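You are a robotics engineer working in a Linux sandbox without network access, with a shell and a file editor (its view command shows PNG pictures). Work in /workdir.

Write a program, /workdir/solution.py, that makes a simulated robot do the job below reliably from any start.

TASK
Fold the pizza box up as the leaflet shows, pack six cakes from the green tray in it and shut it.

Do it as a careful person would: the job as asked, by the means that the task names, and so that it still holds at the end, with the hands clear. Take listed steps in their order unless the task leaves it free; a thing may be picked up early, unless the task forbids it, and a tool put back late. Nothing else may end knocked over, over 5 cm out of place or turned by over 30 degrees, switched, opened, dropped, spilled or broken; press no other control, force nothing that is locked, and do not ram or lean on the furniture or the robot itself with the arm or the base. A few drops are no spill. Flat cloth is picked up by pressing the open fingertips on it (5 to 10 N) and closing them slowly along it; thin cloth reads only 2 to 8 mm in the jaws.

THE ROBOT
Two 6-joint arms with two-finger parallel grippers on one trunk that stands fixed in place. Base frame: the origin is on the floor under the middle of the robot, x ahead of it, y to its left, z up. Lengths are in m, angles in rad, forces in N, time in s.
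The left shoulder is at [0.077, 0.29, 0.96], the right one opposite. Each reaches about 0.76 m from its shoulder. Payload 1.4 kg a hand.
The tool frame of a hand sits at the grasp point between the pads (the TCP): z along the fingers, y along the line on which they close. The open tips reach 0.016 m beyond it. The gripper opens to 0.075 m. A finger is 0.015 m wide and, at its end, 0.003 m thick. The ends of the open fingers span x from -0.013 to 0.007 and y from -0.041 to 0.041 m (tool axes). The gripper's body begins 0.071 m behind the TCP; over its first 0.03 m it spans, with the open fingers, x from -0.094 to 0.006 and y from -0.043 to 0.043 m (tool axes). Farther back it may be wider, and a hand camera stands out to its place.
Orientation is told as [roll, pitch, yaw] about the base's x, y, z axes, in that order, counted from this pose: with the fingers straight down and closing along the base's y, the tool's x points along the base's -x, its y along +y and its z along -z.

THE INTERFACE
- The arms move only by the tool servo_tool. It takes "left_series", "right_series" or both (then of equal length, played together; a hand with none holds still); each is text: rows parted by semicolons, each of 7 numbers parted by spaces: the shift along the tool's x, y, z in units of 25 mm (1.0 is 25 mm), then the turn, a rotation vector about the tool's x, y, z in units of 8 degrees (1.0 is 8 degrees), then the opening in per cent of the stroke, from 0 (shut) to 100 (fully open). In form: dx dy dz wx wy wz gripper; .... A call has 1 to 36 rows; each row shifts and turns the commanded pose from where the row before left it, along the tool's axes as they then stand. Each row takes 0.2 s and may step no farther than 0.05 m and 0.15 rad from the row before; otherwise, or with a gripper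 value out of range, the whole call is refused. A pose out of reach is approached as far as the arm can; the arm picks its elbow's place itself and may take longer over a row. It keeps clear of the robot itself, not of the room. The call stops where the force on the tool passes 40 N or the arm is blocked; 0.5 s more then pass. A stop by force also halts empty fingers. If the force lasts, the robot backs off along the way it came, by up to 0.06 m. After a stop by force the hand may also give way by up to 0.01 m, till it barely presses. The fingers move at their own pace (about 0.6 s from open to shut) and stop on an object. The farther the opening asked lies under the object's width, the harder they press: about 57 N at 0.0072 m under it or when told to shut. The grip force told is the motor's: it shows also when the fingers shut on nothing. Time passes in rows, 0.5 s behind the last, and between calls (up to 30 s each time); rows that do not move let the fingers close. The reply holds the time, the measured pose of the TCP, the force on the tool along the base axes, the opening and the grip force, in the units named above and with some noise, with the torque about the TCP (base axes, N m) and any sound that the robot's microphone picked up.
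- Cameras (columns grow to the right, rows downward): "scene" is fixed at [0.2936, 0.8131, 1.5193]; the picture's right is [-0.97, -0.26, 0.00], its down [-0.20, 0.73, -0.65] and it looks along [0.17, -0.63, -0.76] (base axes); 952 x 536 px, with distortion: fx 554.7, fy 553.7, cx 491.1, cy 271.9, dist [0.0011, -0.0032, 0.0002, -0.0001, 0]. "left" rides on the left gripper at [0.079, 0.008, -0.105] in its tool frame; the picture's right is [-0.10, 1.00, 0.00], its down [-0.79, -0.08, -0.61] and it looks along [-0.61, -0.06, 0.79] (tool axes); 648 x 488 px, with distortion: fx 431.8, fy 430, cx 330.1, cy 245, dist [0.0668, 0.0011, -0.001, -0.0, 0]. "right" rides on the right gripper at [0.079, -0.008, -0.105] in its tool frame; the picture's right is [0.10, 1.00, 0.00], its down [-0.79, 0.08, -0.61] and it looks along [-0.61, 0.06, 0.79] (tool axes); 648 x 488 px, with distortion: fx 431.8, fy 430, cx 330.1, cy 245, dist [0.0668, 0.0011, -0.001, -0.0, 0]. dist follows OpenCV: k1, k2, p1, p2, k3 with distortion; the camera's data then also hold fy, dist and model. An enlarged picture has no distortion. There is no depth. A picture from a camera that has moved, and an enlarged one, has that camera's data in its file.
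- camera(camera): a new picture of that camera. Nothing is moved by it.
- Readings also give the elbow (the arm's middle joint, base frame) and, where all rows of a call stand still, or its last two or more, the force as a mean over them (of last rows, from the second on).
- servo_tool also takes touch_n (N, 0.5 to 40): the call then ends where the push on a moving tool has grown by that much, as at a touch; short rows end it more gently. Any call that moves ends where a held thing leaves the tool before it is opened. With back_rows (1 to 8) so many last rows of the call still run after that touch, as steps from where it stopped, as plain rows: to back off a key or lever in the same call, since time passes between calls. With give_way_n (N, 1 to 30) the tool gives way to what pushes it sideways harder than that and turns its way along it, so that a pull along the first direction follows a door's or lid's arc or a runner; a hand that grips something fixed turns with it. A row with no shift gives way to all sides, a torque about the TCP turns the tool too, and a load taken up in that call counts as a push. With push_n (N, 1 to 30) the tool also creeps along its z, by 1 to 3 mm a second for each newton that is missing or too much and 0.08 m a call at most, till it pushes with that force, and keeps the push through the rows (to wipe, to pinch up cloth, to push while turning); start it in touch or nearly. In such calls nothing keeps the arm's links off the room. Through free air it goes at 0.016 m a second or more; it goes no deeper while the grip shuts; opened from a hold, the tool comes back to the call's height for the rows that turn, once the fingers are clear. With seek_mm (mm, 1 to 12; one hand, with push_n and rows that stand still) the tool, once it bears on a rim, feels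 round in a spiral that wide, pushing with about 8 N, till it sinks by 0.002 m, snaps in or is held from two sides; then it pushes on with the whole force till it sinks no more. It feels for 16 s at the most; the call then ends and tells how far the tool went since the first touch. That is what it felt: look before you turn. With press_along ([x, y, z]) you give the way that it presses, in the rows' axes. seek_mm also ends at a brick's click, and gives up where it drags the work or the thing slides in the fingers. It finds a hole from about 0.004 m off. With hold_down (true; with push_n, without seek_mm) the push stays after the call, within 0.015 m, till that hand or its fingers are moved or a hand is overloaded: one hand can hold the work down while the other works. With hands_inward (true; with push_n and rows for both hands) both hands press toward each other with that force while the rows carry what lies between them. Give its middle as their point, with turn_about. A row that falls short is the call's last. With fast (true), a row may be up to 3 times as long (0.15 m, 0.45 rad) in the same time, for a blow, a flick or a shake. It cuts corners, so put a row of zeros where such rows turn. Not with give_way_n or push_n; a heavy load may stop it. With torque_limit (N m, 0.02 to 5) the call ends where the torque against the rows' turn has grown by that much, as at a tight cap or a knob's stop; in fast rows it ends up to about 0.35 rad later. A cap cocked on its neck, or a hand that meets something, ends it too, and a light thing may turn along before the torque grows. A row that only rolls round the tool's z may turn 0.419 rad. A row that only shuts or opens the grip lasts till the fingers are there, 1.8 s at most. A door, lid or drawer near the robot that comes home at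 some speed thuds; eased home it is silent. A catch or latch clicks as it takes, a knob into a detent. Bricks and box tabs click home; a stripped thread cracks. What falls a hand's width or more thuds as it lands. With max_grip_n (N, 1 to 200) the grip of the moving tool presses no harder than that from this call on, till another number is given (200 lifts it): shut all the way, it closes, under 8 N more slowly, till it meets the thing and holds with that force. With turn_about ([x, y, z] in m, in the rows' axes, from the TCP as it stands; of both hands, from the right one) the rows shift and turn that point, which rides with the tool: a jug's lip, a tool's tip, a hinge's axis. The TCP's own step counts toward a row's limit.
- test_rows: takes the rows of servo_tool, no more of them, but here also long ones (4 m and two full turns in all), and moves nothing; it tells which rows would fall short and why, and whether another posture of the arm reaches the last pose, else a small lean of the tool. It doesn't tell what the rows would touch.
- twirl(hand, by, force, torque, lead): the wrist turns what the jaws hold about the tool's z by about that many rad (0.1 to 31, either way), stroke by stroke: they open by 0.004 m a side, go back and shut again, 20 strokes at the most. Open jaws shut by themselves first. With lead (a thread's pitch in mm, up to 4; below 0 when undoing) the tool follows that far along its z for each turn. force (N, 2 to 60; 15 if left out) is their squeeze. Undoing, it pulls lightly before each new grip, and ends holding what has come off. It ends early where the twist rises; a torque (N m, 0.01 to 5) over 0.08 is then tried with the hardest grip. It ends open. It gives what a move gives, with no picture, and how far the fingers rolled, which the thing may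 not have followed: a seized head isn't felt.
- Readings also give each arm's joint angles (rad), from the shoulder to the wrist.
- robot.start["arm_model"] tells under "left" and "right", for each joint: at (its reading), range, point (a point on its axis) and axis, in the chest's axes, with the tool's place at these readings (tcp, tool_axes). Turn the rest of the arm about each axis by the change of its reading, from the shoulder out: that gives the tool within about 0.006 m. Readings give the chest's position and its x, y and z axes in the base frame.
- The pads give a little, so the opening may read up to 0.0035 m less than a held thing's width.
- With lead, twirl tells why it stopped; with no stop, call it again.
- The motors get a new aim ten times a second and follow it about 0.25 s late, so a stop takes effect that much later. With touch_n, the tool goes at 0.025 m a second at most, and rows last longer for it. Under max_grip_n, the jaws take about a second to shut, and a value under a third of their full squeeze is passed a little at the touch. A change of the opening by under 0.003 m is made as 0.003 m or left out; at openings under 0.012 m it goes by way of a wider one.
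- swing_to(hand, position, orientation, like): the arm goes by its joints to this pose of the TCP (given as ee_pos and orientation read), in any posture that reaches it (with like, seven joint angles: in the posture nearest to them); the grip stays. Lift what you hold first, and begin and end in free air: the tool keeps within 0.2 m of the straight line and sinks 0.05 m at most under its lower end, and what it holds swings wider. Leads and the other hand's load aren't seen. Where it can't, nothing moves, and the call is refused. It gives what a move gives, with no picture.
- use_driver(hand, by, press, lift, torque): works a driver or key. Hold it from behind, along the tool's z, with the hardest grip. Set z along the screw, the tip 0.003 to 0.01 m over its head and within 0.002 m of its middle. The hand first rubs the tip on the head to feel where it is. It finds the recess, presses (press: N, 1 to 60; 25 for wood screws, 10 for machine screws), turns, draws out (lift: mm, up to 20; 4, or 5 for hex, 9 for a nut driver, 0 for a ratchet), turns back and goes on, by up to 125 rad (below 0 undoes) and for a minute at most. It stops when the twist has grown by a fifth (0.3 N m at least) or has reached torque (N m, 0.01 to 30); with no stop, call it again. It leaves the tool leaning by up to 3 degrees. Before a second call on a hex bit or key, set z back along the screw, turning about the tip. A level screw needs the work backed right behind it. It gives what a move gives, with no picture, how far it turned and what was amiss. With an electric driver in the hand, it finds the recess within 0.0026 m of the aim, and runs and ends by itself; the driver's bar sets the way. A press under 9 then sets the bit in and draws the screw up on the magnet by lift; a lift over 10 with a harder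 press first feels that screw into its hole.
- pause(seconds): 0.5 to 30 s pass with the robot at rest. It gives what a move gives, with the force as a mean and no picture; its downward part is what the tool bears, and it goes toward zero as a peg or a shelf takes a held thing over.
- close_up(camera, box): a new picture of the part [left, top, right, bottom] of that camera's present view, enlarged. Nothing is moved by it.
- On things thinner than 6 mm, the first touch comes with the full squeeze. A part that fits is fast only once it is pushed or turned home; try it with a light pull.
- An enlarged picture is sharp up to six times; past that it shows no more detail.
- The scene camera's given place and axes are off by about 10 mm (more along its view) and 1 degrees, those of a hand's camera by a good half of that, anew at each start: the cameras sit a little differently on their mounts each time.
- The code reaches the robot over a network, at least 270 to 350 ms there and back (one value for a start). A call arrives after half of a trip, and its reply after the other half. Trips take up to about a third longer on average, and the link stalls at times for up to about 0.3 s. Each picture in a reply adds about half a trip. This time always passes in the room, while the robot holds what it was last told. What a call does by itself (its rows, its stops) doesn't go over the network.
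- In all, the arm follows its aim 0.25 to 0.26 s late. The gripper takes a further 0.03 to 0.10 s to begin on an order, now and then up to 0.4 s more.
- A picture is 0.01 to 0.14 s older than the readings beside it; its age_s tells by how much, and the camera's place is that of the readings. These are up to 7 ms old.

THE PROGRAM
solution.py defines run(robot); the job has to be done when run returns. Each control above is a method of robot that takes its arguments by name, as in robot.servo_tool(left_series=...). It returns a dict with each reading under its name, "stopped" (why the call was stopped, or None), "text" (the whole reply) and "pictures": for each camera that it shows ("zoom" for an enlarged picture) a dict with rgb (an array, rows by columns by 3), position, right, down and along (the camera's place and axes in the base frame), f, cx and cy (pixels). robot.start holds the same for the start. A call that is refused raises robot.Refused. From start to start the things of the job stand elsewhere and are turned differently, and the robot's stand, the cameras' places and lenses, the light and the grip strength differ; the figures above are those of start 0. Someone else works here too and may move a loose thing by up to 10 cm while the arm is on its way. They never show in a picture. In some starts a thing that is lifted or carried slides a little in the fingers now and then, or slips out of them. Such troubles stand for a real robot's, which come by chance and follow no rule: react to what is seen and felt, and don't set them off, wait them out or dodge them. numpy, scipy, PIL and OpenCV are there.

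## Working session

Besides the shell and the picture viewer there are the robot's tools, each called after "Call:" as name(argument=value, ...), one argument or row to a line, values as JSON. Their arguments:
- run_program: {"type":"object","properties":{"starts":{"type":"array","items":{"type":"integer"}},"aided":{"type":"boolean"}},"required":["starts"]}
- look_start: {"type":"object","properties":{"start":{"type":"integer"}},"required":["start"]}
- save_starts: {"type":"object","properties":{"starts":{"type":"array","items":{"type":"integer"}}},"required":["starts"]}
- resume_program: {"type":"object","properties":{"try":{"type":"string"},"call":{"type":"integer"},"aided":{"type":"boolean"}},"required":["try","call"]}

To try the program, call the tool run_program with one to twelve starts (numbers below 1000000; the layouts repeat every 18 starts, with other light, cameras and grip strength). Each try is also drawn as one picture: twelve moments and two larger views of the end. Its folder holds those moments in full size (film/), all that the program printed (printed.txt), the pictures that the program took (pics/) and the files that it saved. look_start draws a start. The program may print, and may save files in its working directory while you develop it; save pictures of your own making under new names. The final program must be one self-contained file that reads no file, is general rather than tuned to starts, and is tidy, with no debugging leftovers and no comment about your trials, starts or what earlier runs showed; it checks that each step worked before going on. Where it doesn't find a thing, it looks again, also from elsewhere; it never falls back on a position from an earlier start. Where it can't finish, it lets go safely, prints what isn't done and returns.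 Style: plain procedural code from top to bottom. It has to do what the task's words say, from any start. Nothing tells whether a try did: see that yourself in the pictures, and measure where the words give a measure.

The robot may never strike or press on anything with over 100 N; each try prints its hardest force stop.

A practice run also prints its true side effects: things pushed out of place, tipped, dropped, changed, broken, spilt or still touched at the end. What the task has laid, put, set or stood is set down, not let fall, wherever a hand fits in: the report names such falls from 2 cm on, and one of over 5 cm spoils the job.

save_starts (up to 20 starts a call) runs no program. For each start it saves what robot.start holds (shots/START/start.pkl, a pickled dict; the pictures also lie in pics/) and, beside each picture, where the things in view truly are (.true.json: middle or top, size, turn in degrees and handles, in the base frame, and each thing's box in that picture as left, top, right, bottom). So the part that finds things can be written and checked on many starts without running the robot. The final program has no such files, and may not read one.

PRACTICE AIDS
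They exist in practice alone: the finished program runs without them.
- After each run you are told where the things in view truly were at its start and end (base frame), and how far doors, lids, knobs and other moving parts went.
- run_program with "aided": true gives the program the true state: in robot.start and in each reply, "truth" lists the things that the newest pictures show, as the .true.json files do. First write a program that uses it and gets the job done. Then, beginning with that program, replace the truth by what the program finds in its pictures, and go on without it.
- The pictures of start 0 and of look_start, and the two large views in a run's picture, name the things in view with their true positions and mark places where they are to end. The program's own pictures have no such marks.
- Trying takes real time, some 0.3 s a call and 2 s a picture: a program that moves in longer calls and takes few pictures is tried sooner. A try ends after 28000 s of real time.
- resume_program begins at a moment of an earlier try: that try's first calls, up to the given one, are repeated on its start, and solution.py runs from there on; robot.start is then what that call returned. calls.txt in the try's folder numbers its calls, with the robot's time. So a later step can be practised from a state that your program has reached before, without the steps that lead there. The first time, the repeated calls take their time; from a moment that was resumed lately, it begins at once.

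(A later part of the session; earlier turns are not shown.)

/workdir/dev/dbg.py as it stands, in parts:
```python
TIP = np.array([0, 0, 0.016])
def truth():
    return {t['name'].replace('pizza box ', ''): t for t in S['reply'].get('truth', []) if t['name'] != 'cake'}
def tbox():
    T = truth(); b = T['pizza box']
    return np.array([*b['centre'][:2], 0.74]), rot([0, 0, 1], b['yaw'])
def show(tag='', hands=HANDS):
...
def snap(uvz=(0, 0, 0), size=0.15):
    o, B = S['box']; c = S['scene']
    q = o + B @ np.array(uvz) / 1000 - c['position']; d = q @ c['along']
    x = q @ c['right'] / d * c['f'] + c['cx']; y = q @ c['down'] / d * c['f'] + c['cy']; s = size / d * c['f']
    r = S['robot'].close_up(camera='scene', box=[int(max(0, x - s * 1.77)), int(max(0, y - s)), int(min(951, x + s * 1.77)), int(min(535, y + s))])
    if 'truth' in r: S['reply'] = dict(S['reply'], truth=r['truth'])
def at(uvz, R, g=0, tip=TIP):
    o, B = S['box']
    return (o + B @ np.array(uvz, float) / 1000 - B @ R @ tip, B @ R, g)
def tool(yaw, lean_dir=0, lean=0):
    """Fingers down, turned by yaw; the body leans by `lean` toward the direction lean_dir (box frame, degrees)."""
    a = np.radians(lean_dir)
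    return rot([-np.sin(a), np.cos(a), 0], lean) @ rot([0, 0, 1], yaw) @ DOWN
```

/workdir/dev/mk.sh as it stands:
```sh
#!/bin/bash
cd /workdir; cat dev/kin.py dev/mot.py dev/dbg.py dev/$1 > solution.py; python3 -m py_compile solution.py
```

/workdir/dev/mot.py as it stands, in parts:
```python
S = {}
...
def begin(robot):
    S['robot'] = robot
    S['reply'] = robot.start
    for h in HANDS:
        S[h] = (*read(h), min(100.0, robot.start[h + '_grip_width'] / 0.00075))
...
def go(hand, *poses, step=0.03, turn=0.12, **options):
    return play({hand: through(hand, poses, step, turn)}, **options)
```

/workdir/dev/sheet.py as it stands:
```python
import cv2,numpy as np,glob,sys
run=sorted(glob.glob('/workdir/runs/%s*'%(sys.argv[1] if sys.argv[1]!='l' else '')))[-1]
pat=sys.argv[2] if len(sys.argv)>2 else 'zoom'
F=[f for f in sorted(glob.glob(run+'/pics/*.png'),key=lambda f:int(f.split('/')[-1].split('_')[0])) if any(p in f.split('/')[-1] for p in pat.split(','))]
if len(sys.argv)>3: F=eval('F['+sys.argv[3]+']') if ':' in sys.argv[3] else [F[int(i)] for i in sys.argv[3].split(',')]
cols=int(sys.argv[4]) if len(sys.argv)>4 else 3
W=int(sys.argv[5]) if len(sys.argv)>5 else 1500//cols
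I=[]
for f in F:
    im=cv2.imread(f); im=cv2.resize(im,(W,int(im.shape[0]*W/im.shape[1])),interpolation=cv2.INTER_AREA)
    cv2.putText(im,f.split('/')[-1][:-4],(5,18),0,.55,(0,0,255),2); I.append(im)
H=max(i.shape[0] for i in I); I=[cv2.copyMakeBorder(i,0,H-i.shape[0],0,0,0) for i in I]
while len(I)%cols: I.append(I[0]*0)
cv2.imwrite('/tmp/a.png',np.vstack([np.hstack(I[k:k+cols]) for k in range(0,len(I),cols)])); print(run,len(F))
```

Call:
run_program(
  starts=[3],
  aided=true,
)

```text
start 3: the program ran to its end; ended at 43 s after 35 calls; force stops 0; side effects: cake box is still touched; picture: runs/005_start3/film.png
truly, at the start (base frame, m): pizza box middle [0.435, 0.186, 0.741], turned 6.0 degrees; cake middle [0.452, -0.251, 0.758], turned -1.0 degrees; pizza box inside top [0.435, 0.188, 0.743], turned 6.0 degrees; cake middle [0.454, -0.173, 0.758], turned -1.0 degrees; cake middle [0.376, -0.093, 0.758], turned -1.0 degrees; cake middle [0.374, -0.171, 0.758], turned -1.0 degrees; cake middle [0.372, -0.249, 0.758], turned -1.0 degrees; cake middle [0.456, -0.095, 0.758], turned -1.0 degrees; green tray middle [0.414, -0.172, 0.747], turned -1.0 degrees; pizza box left front ear middle [0.32, 0.066, 0.741], turned to -0.0 degrees (shut 90.0, open 0.0); pizza box left side middle [0.308, 0.173, 0.741], turned to 0.0 degrees (shut 90.0, open 0.0); pizza box front wall middle [0.446, 0.08, 0.741], turned to -0.0 degrees (shut 90.0, open 0.0); pizza box wall top middle [0.449, 0.051, 0.741], turned to -0.0 degrees (shut 90.0, open 0.0); pizza box left back ear middle [0.297, 0.279, 0.741], turned to 0.0 degrees (shut 90.0, open 0.0); pizza box inner wall middle [0.452, 0.023, 0.741], turned to -0.0 degrees (shut 90.0, open 0.0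); pizza box back wall middle [0.424, 0.293, 0.741], turned to -0.0 degrees (shut 90.0, open 0.0)
truly, at the end (base frame, m): pizza box middle [0.432, 0.185, 0.741], turned 6.0 degrees; cake middle [0.452, -0.251, 0.758], turned -1.0 degrees; cake middle [0.454, -0.173, 0.758], turned -1.0 degrees; cake middle [0.376, -0.093, 0.758], turned -1.0 degrees; cake middle [0.374, -0.171, 0.758], turned -1.0 degrees; cake middle [0.372, -0.249, 0.758], turned -1.0 degrees; cake middle [0.456, -0.095, 0.758], turned -1.0 degrees; pizza box left side middle [0.306, 0.173, 0.742], turned to 0.1 degrees (shut 90.0, open 0.0); pizza box left back ear middle [0.295, 0.279, 0.742], turned to 0.1 degrees (shut 90.0, open 0.0); pizza box left front ear middle [0.316, 0.066, 0.742], turned to 0.0 degrees (shut 90.0, open 0.0); pizza box back wall middle [0.422, 0.292, 0.741], turned to 0.0 degrees (shut 90.0, open 0.0); pizza box front wall middle [0.443, 0.079, 0.742], turned to 0.0 degrees (shut 90.0, open 0.0); pizza box wall top middle [0.446, 0.05, 0.742], turned to -0.0 degrees (shut 90.0, open 0.0); pizza box inner wall middle [0.448, 0.022, 0.742], turned to -0.0 degrees (shut 90.0, open 0.0); pizza box left lid wing middle [0.295, 0.385, 0.742], turned to 0.0 degrees (shut 90.0, open 0.0); pizza box right side middle [0.559, 0.198, 0.742], turned to 0.0 degrees (shut 90.0, open 0.0)
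truly, parts that move: pizza box left front ear turns from 90 (shut) to 0 (open) degrees: -0 at the start, -0 to -0 on the way, 0 at the end; pizza box left side turns from 90 (shut) to 0 (open) degrees: 0 at the start, 0 to 10.6 on the way, 0.1 at the end; pizza box front wall turns from 90 (shut) to 0 (open) degrees: -0 at the start, -0 to -0 on the way, 0 at the end; pizza box wall top turns from 90 (shut) to 0 (open) degrees: -0 at the start, -0 to -0 on the way, -0 at the end; pizza box left back ear turns from 90 (shut) to 0 (open) degrees: 0 at the start, 0 to 0.1 on the way, 0.1 at the end; pizza box inner wall turns from 90 (shut) to 0 (open) degrees: -0 at the start, -0 to -0 on the way, -0 at the end; pizza box back wall turns from 90 (shut) to 0 (open) degrees: -0 at the start, -0 to -0 on the way, 0 at the end; pizza box left lid wing turns from 90 (shut) to 0 (open) degrees: 0 at the start, 0 to 0 on the way, 0 at the end
 [-123   -3   18] cmd [-124    0   10] F [-2  0  7] g 75.0
down t=11 box [0.435, 0.186, 0.741] 6.0 tilt 0  | l tcp [-123   -3   18] cmd [-124    0    3] F [-4 -1 13] g 74.7
close t=14 box [0.435, 0.186, 0.741] 6.0 tilt 0  | l tcp [-122   -3   18] cmd [-122    0    3] F [-3  0 13] g 71.5
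0.0
close t=14 box [0.434, 0.186, 0.741] 6.0 tilt 0  | l tcp [-119   -3   18] cmd [-119    0    3] F [-6  0 12] g 64.8
0.2
close t=16 box [0.434, 0.186, 0.741] 6.0 tilt 0  | l tcp [-118   -3   18] cmd [-117    0    3] F [-6  0 13] g 63.8
10.4
close t=17 box [0.434, 0.186, 0.741] 6.0 tilt 0  | l tcp [-118   -3   18] cmd [-115    0    3] F [-6 -1 13] g 63.5
9.5
arc 2 t=19 box [0.434, 0.186, 0.741] 6.0 tilt 0 LS=5 | l tcp [-117   -3   20] cmd [-114    0    5] F [-6  0 12] g 63.5
9.0
arc 6 t=20 box [0.434, 0.186, 0.741] 6.0 tilt 0 LS=11 | l tcp [-116   -2   21] cmd [-113    0    7] F [-5 -1 11] g 63.3
7.5
arc 10 t=22 box [0.434, 0.186, 0.741] 6.0 tilt 0  | l tcp [-113   -2   23] cmd [-111    0    9] F [-2  0  9] g 58.3
0.1
arc 15 t=24 box [0.433, 0.186, 0.741] 6.0 tilt 0  | l tcp [-111   -2   25] cmd [-109    0   11] F [-3  0  6] g 55.0
0.0
arc 20 t=25 box [0.433, 0.186, 0.741] 6.0 tilt 0  | l tcp [-109   -1   27] cmd [-106    0   12] F [0 0 6] g 55.0
0.0
arc 25 t=26 box [0.433, 0.186, 0.741] 6.0 tilt 0  | l tcp [-106   -1   28] cmd [-102    0   13] F [-3  0  6] g 51.5
0.0
arc 30 t=27 box [0.432, 0.185, 0.741] 6.0 tilt 0  | l tcp [-103   -1   27] cmd [-97   0  13] F [-2  1  4] g 45.0
0.0
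arc 35 t=29 box [0.431, 0.185, 0.741] 6.0 tilt 0  | l tcp [-99   0  26] cmd [-92   0  12] F [-4  1  4] g 38.5
0.0
arc 40 t=31 box [0.432, 0.185, 0.741] 6.0 tilt 0  | l tcp [-95   0  24] cmd [-87   0  10] F [-3  2  2] g 29.3
0.1
REACH left -0.02 0 1 [-0.36  1.25  1.07  1.55 -0.32  1.23]
arc 45 t=33 box [0.432, 0.185, 0.741] 6.0 tilt 0  | l tcp [-92   0  21] cmd [-83   0   8] F [-8  3 12] g 22.5
0.1
REACH left -0.03 0 1 [-0.35  1.27  1.05  1.56 -0.32  1.23]
  >> ['left hand out of reach, approached as far as the arm can: row 1 (row 1: joint 4 at its end (1 is at the shoulder); short by 0.004 m and 0.0 rad)']
arc 45 t=35 box [0.432, 0.185, 0.741] 6.0 tilt 0  | l tcp [-90   0  21] cmd [-81   0   6] F [-6  0  5] g 19.2
0.1
REACH left -0.02 0 6 [-0.36  1.24  1.08  1.55 -0.32  1.23]
open t=38 box [0.432, 0.185, 0.741] 6.0 tilt 0  | l tcp [-107   -3   39] cmd [-99   0  24] F [ 2 -1  5] g 70.0
open t=38 box [0.432, 0.185, 0.741] 6.0 tilt 0  | l tcp [-107   -3   39] cmd [-99   0  24] F [ 2 -1  5] g 70.0
```

```bash
cd /workdir; cat $(ls -d runs/* | tail -1)/printed.txt | head -12; python3 dev/sheet.py l zoom,left 1: 4
```

```text
down t=8 box [0.435, 0.186, 0.741] 6.0 tilt 0  | l tcp [-124   -3   22] cmd [-124    0   18] F [-1  1  1] g 75.0
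down t=10 box [0.435, 0.186, 0.741] 6.0 tilt 0  | l tcp [-123   -3   18] cmd [-124    0   10] F [-2  0  7] g 75.0
down t=11 box [0.435, 0.186, 0.741] 6.0 tilt 0  | l tcp [-123   -3   18] cmd [-124    0    3] F [-4 -1 13] g 74.7
close t=14 box [0.435, 0.186, 0.741] 6.0 tilt 0  | l tcp [-122   -3   18] cmd [-122    0    3] F [-3  0 13] g 71.5
0.0
close t=14 box [0.434, 0.186, 0.741] 6.0 tilt 0  | l tcp [-119   -3   18] cmd [-119    0    3] F [-6  0 12] g 64.8
0.2
close t=16 box [0.434, 0.186, 0.741] 6.0 tilt 0  | l tcp [-118   -3   18] cmd [-117    0    3] F [-6  0 13] g 63.8
10.4
close t=17 box [0.434, 0.186, 0.741] 6.0 tilt 0  | l tcp [-118   -3   18] cmd [-115    0    3] F [-6 -1 13] g 63.5
9.5
arc 2 t=19 box [0.434, 0.186, 0.741] 6.0 tilt 0 LS=5 | l tcp [-117   -3   20] cmd [-114    0    5] F [-6  0 12] g 63.5
/workdir/runs/005_start3 13
```

View /tmp/a.png

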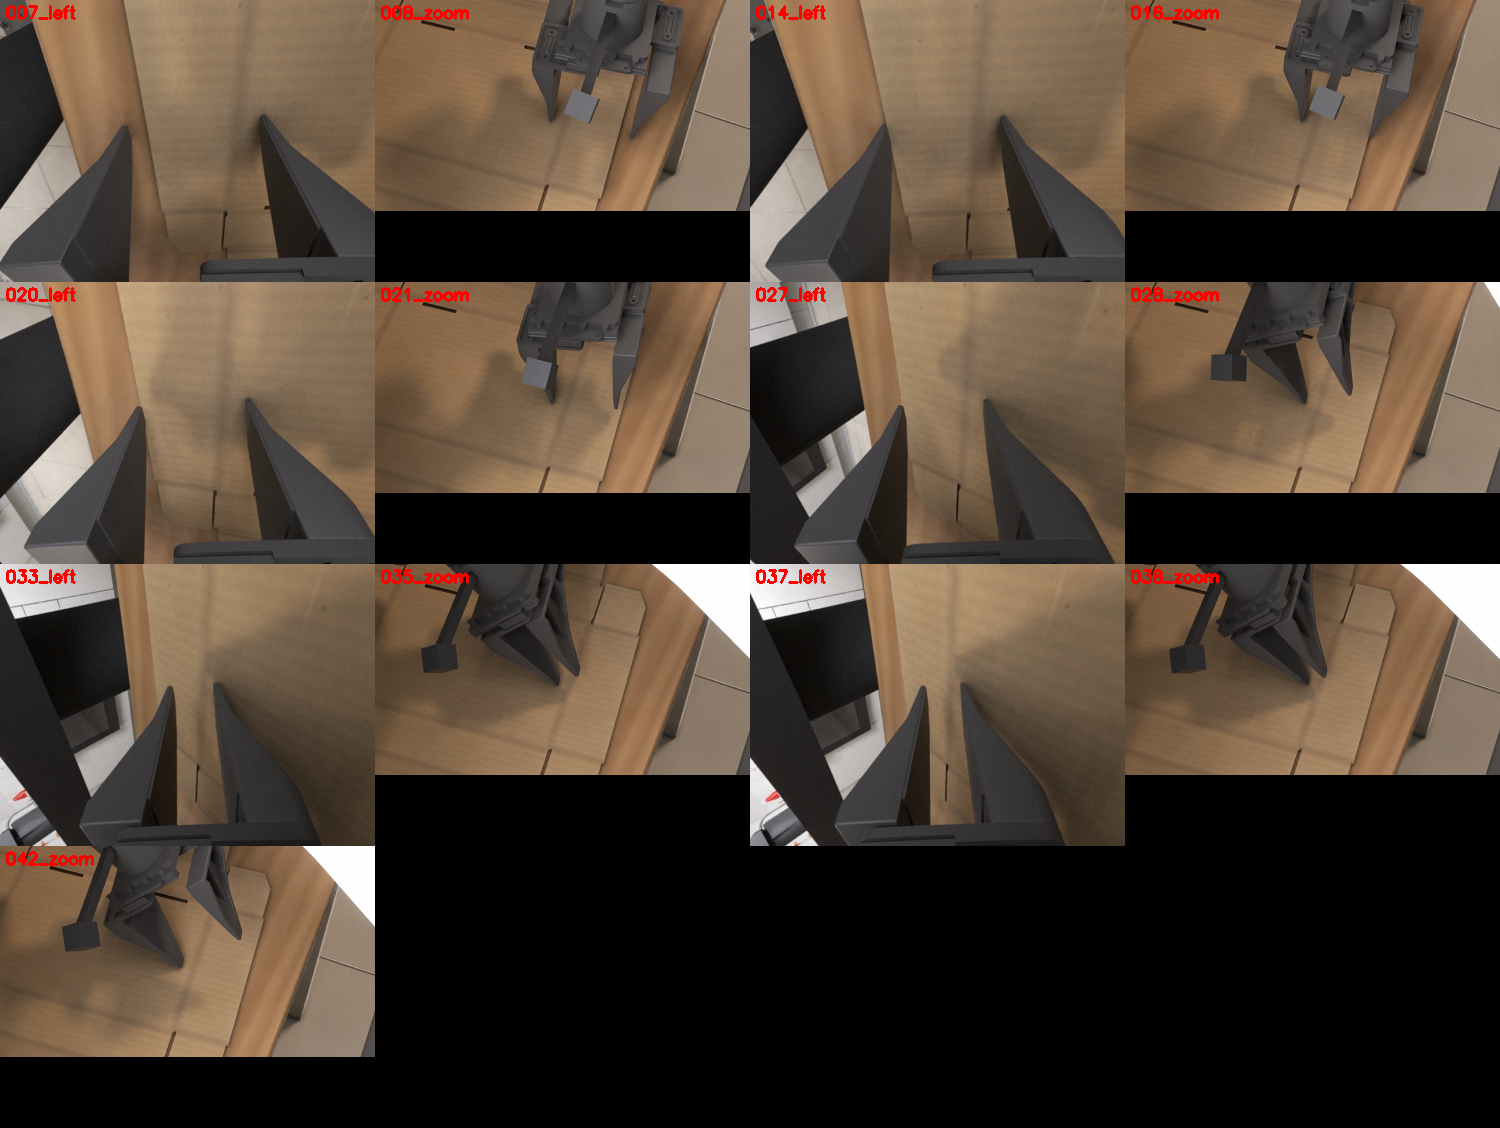

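```bash
cd /workdir; cat > dev/e2.py <<'E'
def pinch(u_in, z_in, v, lean, gap, side=-1, yaw=-90, g=None):
    """inner fingertip at (u_in, v, z_in); outer finger `gap` mm away toward side; body leans inward."""
    R = tool(yaw, 0 if side < 0 else 180, lean)
    s = np.sign((tool(yaw)[:, 1])[0]) * -side
    return at((u_in, v, z_in), R, gap / 0.75 if g is None else g, tip=TIP + np.array([0, s * gap / 2000, 0]))
def run(robot):
    begin(robot); S['box'] = tbox(); S['scene'] = robot.start['pictures']['scene']
    go('right', (np.array([0.25,-0.4,1.0]), S['right'][1], 100))
    U=-88
    go('left', pinch(U, 100, 0, -2, 75))
    for l0,F,Z in [(-6,10,-12),(-6,20,-20),(-10,20,-20)]:
        print('TRIAL',l0,F,Z)
        S['box'] = tbox()
        go('left', pinch(U, 20, 0, l0, 75))
        go('left', pinch(U, Z, 0, l0, 75), step=0.008); show('down', ['left'])
        go('left', pinch(U, Z, 0, l0, 62, g=60), step=0.002, max_grip_n=F); show('close', ['left']); print(S['reply']['left_grip_force'])
        robot.close_up(camera='left',box=[150,150,330,290])
        for a in [0,4,8,12,16,20,25,30,35]:
            go('left', pinch(U, Z-a/4, 0, a, 62-a/4,g=40), step=0.005); show('arc %d'%a, ['left']); print(S['reply']['left_grip_force'])
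            if a==4: robot.close_up(camera='left',box=[150,150,330,290])
            if a>=4 and truth()['left side']['now']<1: break
        else: break
        go('left', pinch(U, 20, 0, 0, 75))
    snap((-100,0,30),0.1)
    go('left', pinch(U, -12, 0, 35, 75), step=0.005); show('open', ['left'])
    robot.pause(seconds=3); snap((-100,0,30),0.1); show('open', ['left'])
E
dev/mk.sh e2.py
```

```text
(no output)
```

Call:
run_program(
  starts=[3],
  aided=true,
)

```text
start 3: the program ran to its end; ended at 30 s after 20 calls; force stops 0; side effects: cake box is still touched; cake box left side is still touched; picture: runs/006_start3/film.png
truly, at the start (base frame, m): pizza box middle [0.435, 0.186, 0.741], turned 6.0 degrees; cake middle [0.452, -0.251, 0.758], turned -1.0 degrees; pizza box inside top [0.435, 0.188, 0.743], turned 6.0 degrees; cake middle [0.454, -0.173, 0.758], turned -1.0 degrees; cake middle [0.376, -0.093, 0.758], turned -1.0 degrees; cake middle [0.374, -0.171, 0.758], turned -1.0 degrees; cake middle [0.372, -0.249, 0.758], turned -1.0 degrees; cake middle [0.456, -0.095, 0.758], turned -1.0 degrees; green tray middle [0.414, -0.172, 0.747], turned -1.0 degrees; pizza box left front ear middle [0.32, 0.066, 0.741], turned to -0.0 degrees (shut 90.0, open 0.0); pizza box left side middle [0.308, 0.173, 0.741], turned to 0.0 degrees (shut 90.0, open 0.0); pizza box front wall middle [0.446, 0.08, 0.741], turned to -0.0 degrees (shut 90.0, open 0.0); pizza box wall top middle [0.449, 0.051, 0.741], turned to -0.0 degrees (shut 90.0, open 0.0); pizza box left back ear middle [0.297, 0.279, 0.741], turned to 0.0 degrees (shut 90.0, open 0.0); pizza box inner wall middle [0.452, 0.023, 0.741], turned to -0.0 degrees (shut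 90.0, open 0.0); pizza box back wall middle [0.424, 0.293, 0.741], turned to -0.0 degrees (shut 90.0, open 0.0)
truly, at the end (base frame, m): pizza box middle [0.431, 0.186, 0.741], turned 6.0 degrees; cake middle [0.452, -0.251, 0.758], turned -1.0 degrees; pizza box inside top [0.431, 0.188, 0.743], turned 6.0 degrees; cake middle [0.454, -0.173, 0.758], turned -1.0 degrees; cake middle [0.376, -0.093, 0.758], turned -1.0 degrees; cake middle [0.374, -0.171, 0.758], turned -1.0 degrees; cake middle [0.372, -0.249, 0.758], turned -1.0 degrees; cake middle [0.456, -0.095, 0.758], turned -1.0 degrees; pizza box left side middle [0.305, 0.173, 0.743], turned to 3.1 degrees (shut 90.0, open 0.0); pizza box left back ear middle [0.293, 0.279, 0.743], turned to 0.0 degrees (shut 90.0, open 0.0); pizza box left front ear middle [0.317, 0.066, 0.743], turned to 0.0 degrees (shut 90.0, open 0.0); pizza box back wall middle [0.42, 0.293, 0.741], turned to 0.0 degrees (shut 90.0, open 0.0); pizza box front wall middle [0.443, 0.08, 0.742], turned to 0.0 degrees (shut 90.0, open 0.0); pizza box wall top middle [0.446, 0.051, 0.742], turned to 0.0 degrees (shut 90.0, open 0.0); pizza box inner wall middle [0.449, 0.023, 0.742], turned to 0.0 degrees (shut 90.0, open 0.0); pizza box left lid wing middle [0.292, 0.385, 0.742], turned to 0.2 degrees (shut 90.0, open 0.0)
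truly, parts that move: pizza box left front ear turns from 90 (shut) to 0 (open) degrees: -0 at the start, -0 to -0 on the way, 0 at the end; pizza box left side turns from 90 (shut) to 0 (open) degrees: 0 at the start, 0 to 17.3 on the way, 3.1 at the end; pizza box front wall turns from 90 (shut) to 0 (open) degrees: -0 at the start, -0 to -0 on the way, 0 at the end; pizza box wall top turns from 90 (shut) to 0 (open) degrees: -0 at the start, -0 to -0 on the way, 0 at the end; pizza box left back ear turns from 90 (shut) to 0 (open) degrees: 0 at the start, 0 to 0 on the way, 0 at the end; pizza box inner wall turns from 90 (shut) to 0 (open) degrees: -0 at the start, -0 to -0 on the way, 0 at the end; pizza box back wall turns from 90 (shut) to 0 (open) degrees: -0 at the start, -0 to 0.1 on the way, 0 at the end; pizza box left lid wing turns from 90 (shut) to 0 (open) degrees: 0 at the start, 0 to 0.2 on the way, 0.2 at the end
TRIAL -6 10 -12
down t=9 box [0.435, 0.186, 0.741] 6.0 tilt 0  | l tcp [-126   -2   19] cmd [-127    0    0] F [-1  1 18] g 75.0
close t=11 box [0.433, 0.186, 0.741] 6.0 tilt 0  | l tcp [-129   -1   17] cmd [-121    0    1] F [-4 -2 16] g 57.5
5.1
arc 0 t=13 box [0.431, 0.186, 0.741] 6.0 tilt 0 LS=5 | l tcp [-127   -1   19] cmd [-119    0    4] F [-6 -1 12] g 50.3
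9.9
arc 4 t=14 box [0.431, 0.186, 0.741] 6.0 tilt 0 LS=9 | l tcp [-126    0   20] cmd [-117    0    5] F [-5  0 13] g 50.0
9.1
arc 8 t=16 box [0.432, 0.186, 0.741] 6.0 tilt 0 LS=13 | l tcp [-124    0   22] cmd [-115    0    6] F [-4  0 10] g 50.0
7.6
arc 12 t=17 box [0.432, 0.186, 0.741] 6.0 tilt 0 LS=17 | l tcp [-123    0   23] cmd [-114    0    7] F [-4  0 10] g 50.0
8.0
arc 16 t=18 box [0.431, 0.185, 0.741] 6.0 tilt 0 LS=3 | l tcp [-119    0   22] cmd [-111    0    7] F [-2  1  7] g 36.5
0.0
arc 20 t=20 box [0.43, 0.185, 0.741] 6.0 tilt 0 LS=3 | l tcp [-117    0   22] cmd [-109    0    8] F [-2  1  7] g 30.0
0.0
arc 25 t=21 box [0.43, 0.185, 0.741] 6.0 tilt 0 LS=3 | l tcp [-114    0   23] cmd [-107    0    8] F [-1 -2  6] g 30.0
0.0
arc 30 t=22 box [0.43, 0.185, 0.741] 6.0 tilt 0 LS=3 | l tcp [-113    1   23] cmd [-104    0    8] F [-4  2  5] g 30.0
0.2
arc 35 t=23 box [0.43, 0.185, 0.741] 6.0 tilt 0 LS=3 | l tcp [-111    1   23] cmd [-101    0    8] F [-4  1  4] g 30.0
0.1
open t=25 box [0.431, 0.186, 0.741] 6.0 tilt 0 LS=3 | l tcp [-125    0   38] cmd [-110    0   23] F [ 1 -2  5] g 74.7
open t=25 box [0.431, 0.186, 0.741] 6.0 tilt 0 LS=3 | l tcp [-125    0   38] cmd [-110    0   23] F [ 1 -2  5] g 74.7
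```

```bash
cd /workdir; cat $(ls -d runs/* | tail -1)/printed.txt | head -12; python3 dev/sheet.py l zoom : 3
```

```text
TRIAL -6 10 -12
down t=9 box [0.435, 0.186, 0.741] 6.0 tilt 0  | l tcp [-126   -2   19] cmd [-127    0    0] F [-1  1 18] g 75.0
close t=11 box [0.433, 0.186, 0.741] 6.0 tilt 0  | l tcp [-129   -1   17] cmd [-121    0    1] F [-4 -2 16] g 57.5
5.1
arc 0 t=13 box [0.431, 0.186, 0.741] 6.0 tilt 0 LS=5 | l tcp [-127   -1   19] cmd [-119    0    4] F [-6 -1 12] g 50.3
9.9
arc 4 t=14 box [0.431, 0.186, 0.741] 6.0 tilt 0 LS=9 | l tcp [-126    0   20] cmd [-117    0    5] F [-5  0 13] g 50.0
9.1
arc 8 t=16 box [0.432, 0.186, 0.741] 6.0 tilt 0 LS=13 | l tcp [-124    0   22] cmd [-115    0    6] F [-4  0 10] g 50.0
7.6
arc 12 t=17 box [0.432, 0.186, 0.741] 6.0 tilt 0 LS=17 | l tcp [-123    0   23] cmd [-114    0    7] F [-4  0 10] g 50.0
8.0
/workdir/runs/006_start3 4
```

View /tmp/a.png

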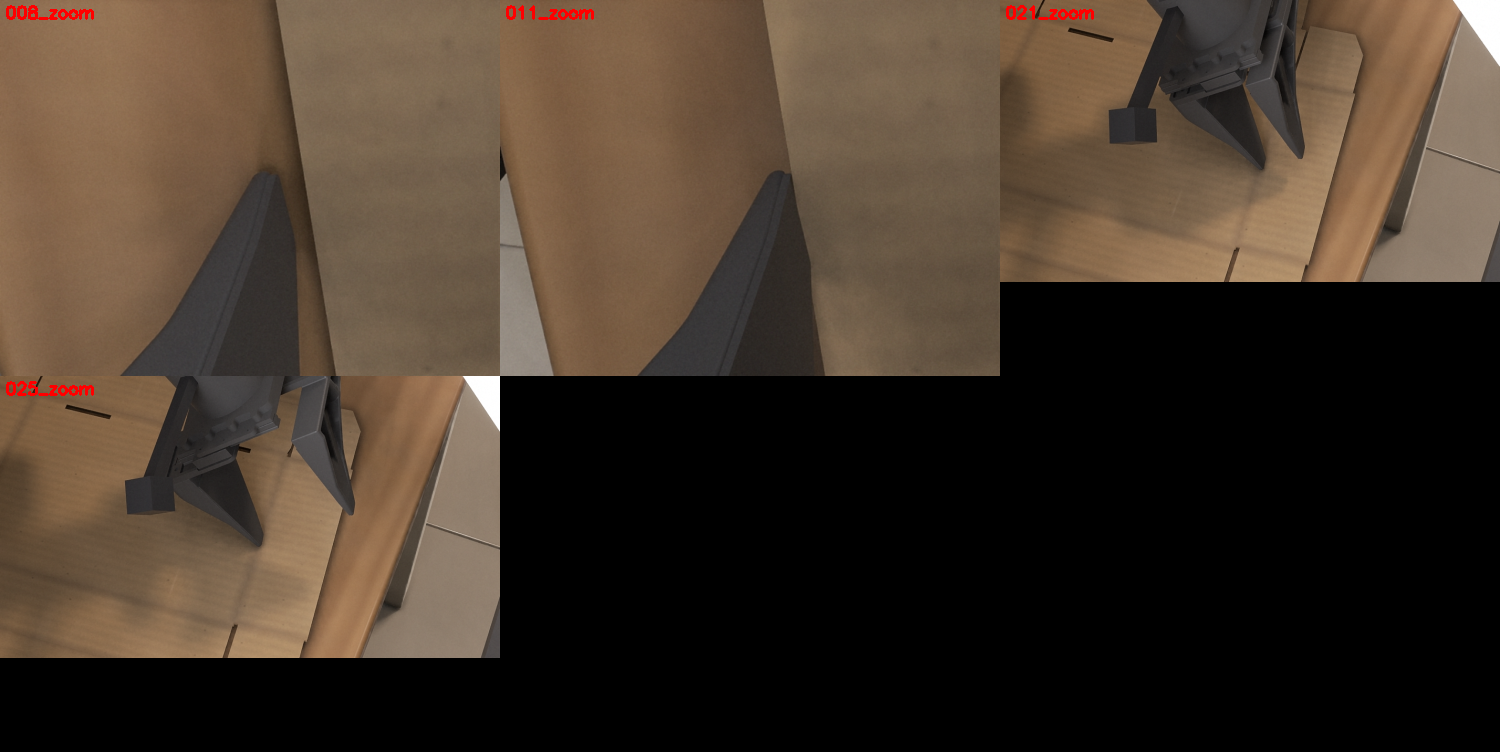

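```bash
cd /workdir; cat > dev/e2.py <<'E'
def pinch(u_in, z_in, v, lean, gap, side=-1, yaw=-90, g=None):
    """inner fingertip at (u_in, v, z_in); outer finger `gap` mm away toward side; body leans inward."""
    R = tool(yaw, 0 if side < 0 else 180, lean)
    s = np.sign((tool(yaw)[:, 1])[0]) * -side
    return at((u_in, v, z_in), R, gap / 0.75 if g is None else g, tip=TIP + np.array([0, s * gap / 2000, 0]))
def run(robot):
    begin(robot); S['box'] = tbox(); S['scene'] = robot.start['pictures']['scene']
    go('right', (np.array([0.25,-0.4,1.0]), S['right'][1], 100))
    U=-86
    go('left', pinch(U, 100, 0, -2, 75))
    robot.camera(camera='left')
    for l0,F,Z in [(-3,14,-22),(-3,14,-22),(-3,14,-22)]:
        print('TRIAL',l0,F,Z)
        S['box'] = tbox()
        go('left', pinch(U, 20, 0, l0, 75))
        go('left', pinch(U, -8, 0, l0, 75), step=0.008); show('down', ['left'])
        go('left', pinch(U+4, -8, 0, l0, 62, g=60), step=0.002, max_grip_n=6); show('close', ['left']); print(S['reply']['left_grip_force'])
        go('left', pinch(U+4, Z, 0, l0, 62, g=40), step=0.004, max_grip_n=F); show('close', ['left']); print(S['reply']['left_grip_force'])
        go('left', pinch(U+4, Z-6, 0, 25, 58,g=40), turn=0.08); show('arc', ['left']); print(S['reply']['left_grip_force'])
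        a=truth()['left side']['now']
        go('left', pinch(U+4, -12, 0, 25, 75), step=0.005); show('open', ['left'])
        go('left', pinch(U, 40, 0, 0, 75)); show('up', ['left'])
        if truth()['left side']['now']>12: break
    robot.pause(seconds=5); snap((-100,0,30),0.1); show('open', ['left'])
    # overbend
    for a,g in [(30,50),(35,40),(40,30),(40,25),(40,20),(40,15)]:
        go('left', pinch(U, 30, 0, 0, 75)) if a==30 else None
        go('left', pinch(U, -12, 0, 5, 75),step=0.01) if a==30 else None
        go('left', pinch(U, -15, 0, 10, 50), pinch(U, -20, 0, a, g), step=0.005,turn=0.08,max_grip_n=20); show('over', ['left']); print(S['reply']['left_grip_force'])
        go('left', pinch(U, -15, 0, 10, 70), step=0.005,turn=0.08); show('  rel', ['left'])
    snap((-100,0,30),0.1)
    robot.pause(seconds=20); snap((-100,0,30),0.1); show('open', ['left'])
E
dev/mk.sh e2.py
```

```text
(no output)
```

Call:
run_program(
  starts=[3],
  aided=true,
)

```text
start 3: the program ran to its end; ended at 107 s after 43 calls; force stops 0; side effects: cake box is still touched; cake box left side is still touched; picture: runs/007_start3/film.png
truly, at the start (base frame, m): pizza box middle [0.435, 0.186, 0.741], turned 6.0 degrees; cake middle [0.452, -0.251, 0.758], turned -1.0 degrees; pizza box inside top [0.435, 0.188, 0.743], turned 6.0 degrees; cake middle [0.454, -0.173, 0.758], turned -1.0 degrees; cake middle [0.376, -0.093, 0.758], turned -1.0 degrees; cake middle [0.374, -0.171, 0.758], turned -1.0 degrees; cake middle [0.372, -0.249, 0.758], turned -1.0 degrees; cake middle [0.456, -0.095, 0.758], turned -1.0 degrees; green tray middle [0.414, -0.172, 0.747], turned -1.0 degrees; pizza box left front ear middle [0.32, 0.066, 0.741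], turned to -0.0 degrees (shut 90.0, open 0.0); pizza box left side middle [0.308, 0.173, 0.741], turned to 0.0 degrees (shut 90.0, open 0.0); pizza box front wall middle [0.446, 0.08, 0.741], turned to -0.0 degrees (shut 90.0, open 0.0); pizza box wall top middle [0.449, 0.051, 0.741], turned to -0.0 degrees (shut 90.0, open 0.0); pizza box left back ear middle [0.297, 0.279, 0.741], turned to 0.0 degrees (shut 90.0, open 0.0); pizza box inner wall middle [0.452, 0.023, 0.741], turned to -0.0 degrees (shut 90.0, open 0.0); pizza box back wall middle [0.424, 0.293, 0.741], turned to -0.0 degrees (shut 90.0, open 0.0)
truly, at the end (base frame, m): pizza box middle [0.439, 0.181, 0.741], turned 8.0 degrees; cake middle [0.452, -0.251, 0.758], turned -1.0 degrees; pizza box inside top [0.439, 0.183, 0.743], turned 8.0 degrees; cake middle [0.454, -0.173, 0.758], turned -1.0 degrees; cake middle [0.376, -0.093, 0.758], turned -1.0 degrees; cake middle [0.374, -0.171, 0.758], turned -1.0 degrees; cake middle [0.372, -0.249, 0.758], turned -1.0 degrees; cake middle [0.456, -0.095, 0.758], turned -1.0 degrees; pizza box left side middle [0.313, 0.165, 0.747], turned to 12.3 degrees (shut 90.0, open 0.0); pizza box left back ear middle [0.299, 0.27, 0.747], turned to 0.0 degrees (shut 90.0, open 0.0); pizza box left front ear middle [0.328, 0.058, 0.747], turned to -0.0 degrees (shut 90.0, open 0.0); pizza box back wall middle [0.424, 0.288, 0.742], turned to 0.1 degrees (shut 90.0, open 0.0); pizza box front wall middle [0.453, 0.075, 0.742], turned to 0.1 degrees (shut 90.0, open 0.0); pizza box left lid wing middle [0.295, 0.376, 0.742], turned to 0.0 degrees (shut 90.0, open 0.0); pizza box wall top middle [0.457, 0.046, 0.742], turned to 0.0 degrees (shut 90.0, open 0.0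); pizza box lid middle [0.411, 0.389, 0.742], turned to -0.1 degrees (shut 90.0, open 0.0)
truly, parts that move: pizza box left front ear turns from 90 (shut) to 0 (open) degrees: -0 at the start, -0 to -0 on the way, -0 at the end; pizza box left side turns from 90 (shut) to 0 (open) degrees: 0 at the start, 0 to 34.7 on the way, 12.3 at the end; pizza box front wall turns from 90 (shut) to 0 (open) degrees: -0 at the start, -0 to 0.2 on the way, 0.1 at the end; pizza box wall top turns from 90 (shut) to 0 (open) degrees: -0 at the start, -0 to -0 on the way, 0 at the end; pizza box left back ear turns from 90 (shut) to 0 (open) degrees: 0 at the start, 0 to 0 on the way, 0 at the end; pizza box inner wall turns from 90 (shut) to 0 (open) degrees: -0 at the start, -0 to -0 on the way, 0 at the end; pizza box back wall turns from 90 (shut) to 0 (open) degrees: -0 at the start, -0 to 0.1 on the way, 0.1 at the end; pizza box left lid wing turns from 90 (shut) to 0 (open) degrees: 0 at the start, 0 to 0 on the way, 0 at the end
0 tilt 0 LS=11 | l tcp [-126    0   54] cmd [-123    0   56] F [ 3 -1  0] g 74.5
TRIAL -3 14 -22
down t=36 box [0.439, 0.188, 0.741] 7.0 tilt 0 LS=11 | l tcp [-125   -3   18] cmd [-124    0    6] F [-2  0  9] g 74.5
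close t=38 box [0.439, 0.189, 0.741] 7.0 tilt 0 LS=12 | l tcp [-119   -2   18] cmd [-114    0    6] F [-5 -1  9] g 60.2
4.4
close t=39 box [0.44, 0.189, 0.741] 7.0 tilt 0 LS=12 | l tcp [-119   -2   17] cmd [-114    0   -8] F [-7 -1 22] g 57.0
14.5
arc t=42 box [0.444, 0.19, 0.741] 7.0 tilt 0 LS=35 | l tcp [-110   -1   26] cmd [-102    0   -1] F [-1 -2 12] g 47.8
10.5
open t=44 box [0.444, 0.19, 0.741] 7.0 tilt 0 LS=14 | l tcp [-122    0   33] cmd [-109    0   18] F [ 2 -3  5] g 74.2
up t=45 box [0.444, 0.19, 0.741] 7.0 tilt 0 LS=14 | l tcp [-127   -1   54] cmd [-124    0   56] F [ 2 -2 -1] g 74.7
open t=45 box [0.444, 0.19, 0.741] 7.0 tilt 0 LS=14 | l tcp [-127   -1   54] cmd [-124    0   56] F [ 2 -2 -1] g 74.7
over t=57 box [0.442, 0.189, 0.741] 7.0 tilt 0 LS=14 | l tcp [-109    4   29] cmd [-100    0    6] F [-3  0  7] g 51.0
0.0
  rel t=59 box [0.442, 0.189, 0.741] 7.0 tilt 0 LS=14 | l tcp [-125    2   25] cmd [-118    0    7] F [ 0 -1 13] g 69.5
over t=61 box [0.439, 0.188, 0.741] 7.0 tilt 0 LS=14 | l tcp [-105    4   26] cmd [-93   0   5] F [-3  2  6] g 39.3
0.1
  rel t=64 box [0.439, 0.188, 0.741] 7.0 tilt 0 LS=14 | l tcp [-128    1   26] cmd [-118    0    7] F [ 0 -1 10] g 69.8
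over t=66 box [0.437, 0.187, 0.741] 7.0 tilt 0 LS=14 | l tcp [-104    4   25] cmd [-87   0   2] F [-5  1  6] g 32.0
0.1
  rel t=69 box [0.438, 0.187, 0.741] 7.0 tilt 0 LS=14 | l tcp [-130    1   25] cmd [-118    0    7] F [ 0 -2 11] g 69.5
over t=72 box [0.436, 0.186, 0.741] 7.0 tilt 0 LS=14 | l tcp [-105    3   23] cmd [-85   0   0] F [-6  1  5] g 28.3
0.1
  rel t=74 box [0.436, 0.186, 0.741] 7.0 tilt 0 LS=13 | l tcp [-134   11   26] cmd [-118    0    7] F [ 1 -1 12] g 69.5
over t=77 box [0.439, 0.184, 0.741] 7.0 tilt 0 LS=13 | l tcp [-102    9   22] cmd [-83   0  -1] F [-4  3  6] g 24.8
0.0
  rel t=79 box [0.439, 0.184, 0.741] 7.0 tilt 0 LS=12 | l tcp [-132   11   26] cmd [-118    0    7] F [ 1 -1 11] g 69.8
over t=83 box [0.438, 0.181, 0.741] 8.0 tilt 0 LS=12 | l tcp [-102    9   21] cmd [-81   0  -3] F [-6  3  5] g 22.0
0.0
  rel t=85 box [0.439, 0.181, 0.741] 8.0 tilt 0 LS=12 | l tcp [-133   11   26] cmd [-118    0    7] F [ 1 -2 12] g 69.5
open t=85 box [0.439, 0.181, 0.741] 8.0 tilt 0 LS=12 | l tcp [-133   11   26] cmd [-118    0    7] F [ 1 -2 12] g 69.5
```

```bash
cd /workdir; cat $(ls -d runs/* | tail -1)/printed.txt | head -22; python3 dev/sheet.py l zoom : 3
```

```text
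TRIAL -3 14 -22
down t=10 box [0.435, 0.186, 0.741] 6.0 tilt 0  | l tcp [-124   -3   18] cmd [-124    0    6] F [-4  0 10] g 74.7
close t=12 box [0.437, 0.187, 0.741] 6.0 tilt 0 LS=1 | l tcp [-119   -3   18] cmd [-114    0    6] F [-5  1  8] g 58.3
5.3
close t=13 box [0.437, 0.188, 0.741] 6.0 tilt 0 LS=2 | l tcp [-118   -3   17] cmd [-114    0   -8] F [-6 -1 22] g 56.5
15.0
arc t=16 box [0.435, 0.187, 0.741] 6.0 tilt 0 LS=7 | l tcp [-104   -1   23] cmd [-102    0   -1] F [ 0  0 10] g 35.0
0.2
open t=18 box [0.435, 0.187, 0.741] 6.0 tilt 0 LS=7 | l tcp [-120   -2   34] cmd [-109    0   18] F [ 0 -1  7] g 74.5
up t=20 box [0.435, 0.187, 0.742] 6.0 tilt 0 LS=7 | l tcp [-125   -1   54] cmd [-123    0   56] F [1 0 0] g 74.7
TRIAL -3 14 -22
down t=23 box [0.435, 0.187, 0.741] 6.0 tilt 0 LS=7 | l tcp [-124   -3   18] cmd [-124    0    6] F [-3  1  8] g 74.5
close t=25 box [0.434, 0.187, 0.741] 6.0 tilt 0 LS=7 | l tcp [-119   -2   18] cmd [-114    0    6] F [-3  0  7] g 62.0
4.0
close t=26 box [0.435, 0.188, 0.741] 6.0 tilt 0 LS=8 | l tcp [-119   -2   17] cmd [-114    0   -8] F [-8 -1 23] g 59.5
12.4
arc t=29 box [0.438, 0.188, 0.741] 7.0 tilt 0 LS=11 | l tcp [-109   -1   24] cmd [-102    0   -1] F [-1  0 11] g 40.0
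0.1
open t=31 box [0.437, 0.188, 0.741] 6.0 tilt 0 LS=11 | l tcp [-124   -2   34] cmd [-109    0   18] F [ 2 -2  7] g 74.2
up t=33 box [0.439, 0.188, 0.742] 7.0 tilt 0 LS=11 | l tcp [-126    0   54] cmd [-123    0   56] F [ 3 -1  0] g 74.5
TRIAL -3 14 -22
down t=36 box [0.439, 0.188, 0.741] 7.0 tilt 0 LS=11 | l tcp [-125   -3   18] cmd [-124    0    6] F [-2  0  9] g 74.5
/workdir/runs/007_start3 3
```

View /tmp/a.png

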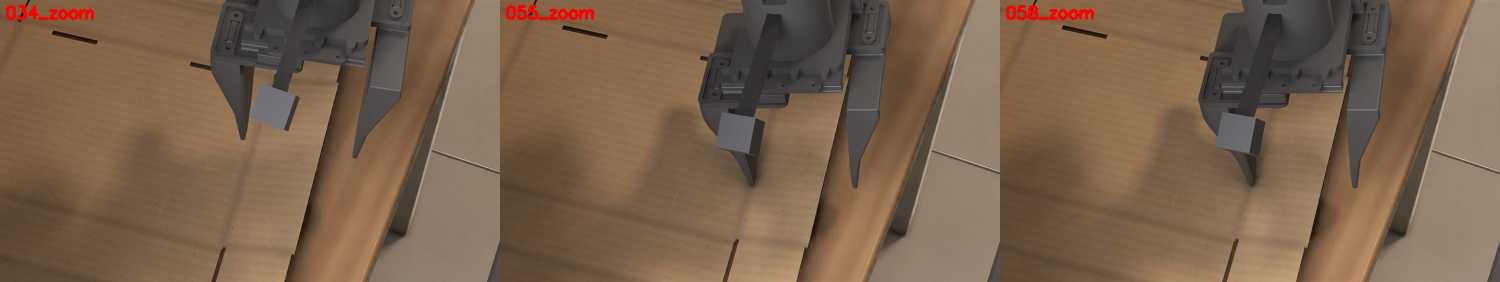

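```bash
cd /workdir; cat > dev/e2.py <<'E'
def pinch(u_in, z_in, v, lean, gap, side=-1, yaw=-90, g=None):
    """inner fingertip at (u_in, v, z_in); outer finger `gap` mm away toward side; body leans inward."""
    R = tool(yaw, 0 if side < 0 else 180, lean)
    s = np.sign((tool(yaw)[:, 1])[0]) * -side
    return at((u_in, v, z_in), R, gap / 0.75 if g is None else g, tip=TIP + np.array([0, s * gap / 2000, 0]))
def run(robot):
    begin(robot); S['box'] = tbox(); S['scene'] = robot.start['pictures']['scene']
    U=-86
    go('left', pinch(U, 60, 0, -2, 75))
    for k in range(4):
        l0,F,Z=-3,10,-22
        S['box'] = tbox(); a0=truth()['left side']['now']
        go('left', pinch(U, 20, 0, l0, 75), pinch(U, -8, 0, l0, 75), step=0.01)
        g0=15+51*np.cos(np.radians(a0))
        go('left', pinch(U+4, -8, 0, l0, g0, g=(g0-15)/.75), step=0.002, max_grip_n=6); show('close', ['left'])
        go('left', pinch(U+4, Z, 0, l0, g0, g=30), step=0.004, max_grip_n=F)
        for l in [12,24,36]:
            go('left', pinch(U+4, Z-6, 0, l, g0-l*0.3,g=30), turn=0.08); show('arc', ['left'])
        go('left', pinch(U+4, -12, 0, 36, 75), pinch(U, 40, 0, 0, 75), step=0.01); show('up', ['left'])
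        if truth()['left side']['now']>35: break
    robot.pause(seconds=5); snap((-100,0,30),0.1); show('open', ['left'])
    U=-72
    for a,g in [(30,45),(30,38),(30,32),(30,26),(30,20),(30,14)]:
        S['box'] = tbox()
        go('left', pinch(U, 30, 0, 0, 75), pinch(U, -12, 0, 5, 75),step=0.01)
        go('left', pinch(U, -22, 0, 10, 60), pinch(U, -28, 0, a, g), step=0.005,turn=0.08,max_grip_n=20); show('over', ['left']); print(S['reply']['left_grip_force'])
        go('left', pinch(U, -15, 0, 10, 75), pinch(U, 30, 0, 0, 75), step=0.01,turn=0.08); show('  rel', ['left'])
    snap((-100,0,30),0.1)
    robot.pause(seconds=20); snap((-100,0,30),0.1); show('open', ['left'])
E
dev/mk.sh e2.py
```

```text
(no output)
```

Call:
resume_program(
  try="007_start3",
  call=25,
  aided=true,
)

```text
start 3: the program crashed; ended at 51 s after 0 calls; force stops 0; side effects: none; picture: runs/008_start3/film.png
truly, at the start (base frame, m): pizza box middle [0.435, 0.186, 0.741], turned 6.0 degrees; cake middle [0.452, -0.251, 0.758], turned -1.0 degrees; pizza box inside top [0.435, 0.188, 0.743], turned 6.0 degrees; cake middle [0.454, -0.173, 0.758], turned -1.0 degrees; cake middle [0.376, -0.093, 0.758], turned -1.0 degrees; cake middle [0.374, -0.171, 0.758], turned -1.0 degrees; cake middle [0.372, -0.249, 0.758], turned -1.0 degrees; cake middle [0.456, -0.095, 0.758], turned -1.0 degrees; green tray middle [0.414, -0.172, 0.747], turned -1.0 degrees; pizza box left front ear middle [0.32, 0.066, 0.741], turned to -0.0 degrees (shut 90.0, open 0.0); pizza box left side middle [0.308, 0.173, 0.741], turned to 0.0 degrees (shut 90.0, open 0.0); pizza box front wall middle [0.446, 0.08, 0.741], turned to -0.0 degrees (shut 90.0, open 0.0); pizza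 box wall top middle [0.449, 0.051, 0.741], turned to -0.0 degrees (shut 90.0, open 0.0); pizza box left back ear middle [0.297, 0.279, 0.741], turned to 0.0 degrees (shut 90.0, open 0.0); pizza box inner wall middle [0.452, 0.023, 0.741], turned to -0.0 degrees (shut 90.0, open 0.0); pizza box back wall middle [0.424, 0.293, 0.741], turned to -0.0 degrees (shut 90.0, open 0.0)
truly, at the end (base frame, m): pizza box middle [0.444, 0.19, 0.741], turned 7.0 degrees; cake middle [0.452, -0.251, 0.758], turned -1.0 degrees; pizza box inside top [0.444, 0.192, 0.743], turned 7.0 degrees; cake middle [0.454, -0.173, 0.758], turned -1.0 degrees; cake middle [0.376, -0.093, 0.758], turned -1.0 degrees; cake middle [0.374, -0.171, 0.758], turned -1.0 degrees; cake middle [0.372, -0.249, 0.758], turned -1.0 degrees; cake middle [0.456, -0.095, 0.758], turned -1.0 degrees; pizza box left side middle [0.318, 0.174, 0.748], turned to 14.4 degrees (shut 90.0, open 0.0); pizza box left back ear middle [0.305, 0.28, 0.748], turned to 0.0 degrees (shut 90.0, open 0.0); pizza box left front ear middle [0.332, 0.068, 0.748], turned to -0.0 degrees (shut 90.0, open 0.0); pizza box back wall middle [0.43, 0.297, 0.742], turned to 0.0 degrees (shut 90.0, open 0.0); pizza box front wall middle [0.457, 0.084, 0.742], turned to 0.1 degrees (shut 90.0, open 0.0); pizza box wall top middle [0.461, 0.055, 0.742], turned to -0.0 degrees (shut 90.0, open 0.0); pizza box left lid wing middle [0.301, 0.386, 0.742], turned to 0.0 degrees (shut 90.0, open 0.0); pizza box inner wall middle [0.465, 0.027, 0.742], turned to -0.0 degrees (shut 90.0, open 0.0)
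truly, parts that move: pizza box left front ear turns from 90 (shut) to 0 (open) degrees: -0 at the start, -0 to -0 on the way, -0 at the end; pizza box left side turns from 90 (shut) to 0 (open) degrees: 0 at the start, 0 to 34.7 on the way, 14.4 at the end; pizza box front wall turns from 90 (shut) to 0 (open) degrees: -0 at the start, -0 to 0.2 on the way, 0.1 at the end; pizza box wall top turns from 90 (shut) to 0 (open) degrees: -0 at the start, -0 to -0 on the way, -0 at the end; pizza box left back ear turns from 90 (shut) to 0 (open) degrees: 0 at the start, 0 to 0 on the way, 0 at the end; pizza box inner wall turns from 90 (shut) to 0 (open) degrees: -0 at the start, -0 to -0 on the way, -0 at the end; pizza box back wall turns from 90 (shut) to 0 (open) degrees: -0 at the start, -0 to 0.1 on the way, 0 at the end; pizza box left lid wing turns from 90 (shut) to 0 (open) degrees: 0 at the start, 0 to 0 on the way, 0 at the end
Traceback (most recent call last):
  File "solution.py", line 112, in run
    begin(robot); S['box'] = tbox(); S['scene'] = robot.start['pictures']['scene']
                                                  ~~~~~~~~~~~~~~~~~~~~~~~^^^^^^^^^
KeyError: 'scene'
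```

```bash
cd /workdir; cat $(ls -d runs/* | tail -1)/printed.txt | cut -c1-130 | head -22; python3 dev/sheet.py l zoom : 3
```

```text
Traceback (most recent call last):
  File "solution.py", line 112, in run
    begin(robot); S['box'] = tbox(); S['scene'] = robot.start['pictures']['scene']
                                                  ~~~~~~~~~~~~~~~~~~~~~~~^^^^^^^^^
KeyError: 'scene'Traceback (most recent call last):
  File "/workdir/dev/sheet.py", line 12, in <module>
    H=max(i.shape[0] for i in I); I=[cv2.copyMakeBorder(i,0,H-i.shape[0],0,0,0) for i in I]
ValueError: max() iterable argument is empty
```

```bash
cd /workdir; cat >> dev/dbg.py <<'E'
def setup(robot):
    begin(robot)
    if 'scene' not in robot.start.get('pictures', {}):
        r = robot.camera(camera='scene'); S['scene'] = r['pictures']['scene']; S['reply'] = dict(S['reply'], truth=r.get('truth', []))
    else: S['scene'] = robot.start['pictures']['scene']
    S['box'] = tbox()
E
sed -i "s/    begin(robot); S\['box'\] = tbox(); S\['scene'\].*/    setup(robot)/" dev/e2.py; dev/mk.sh e2.py
```

```text
(no output)
```

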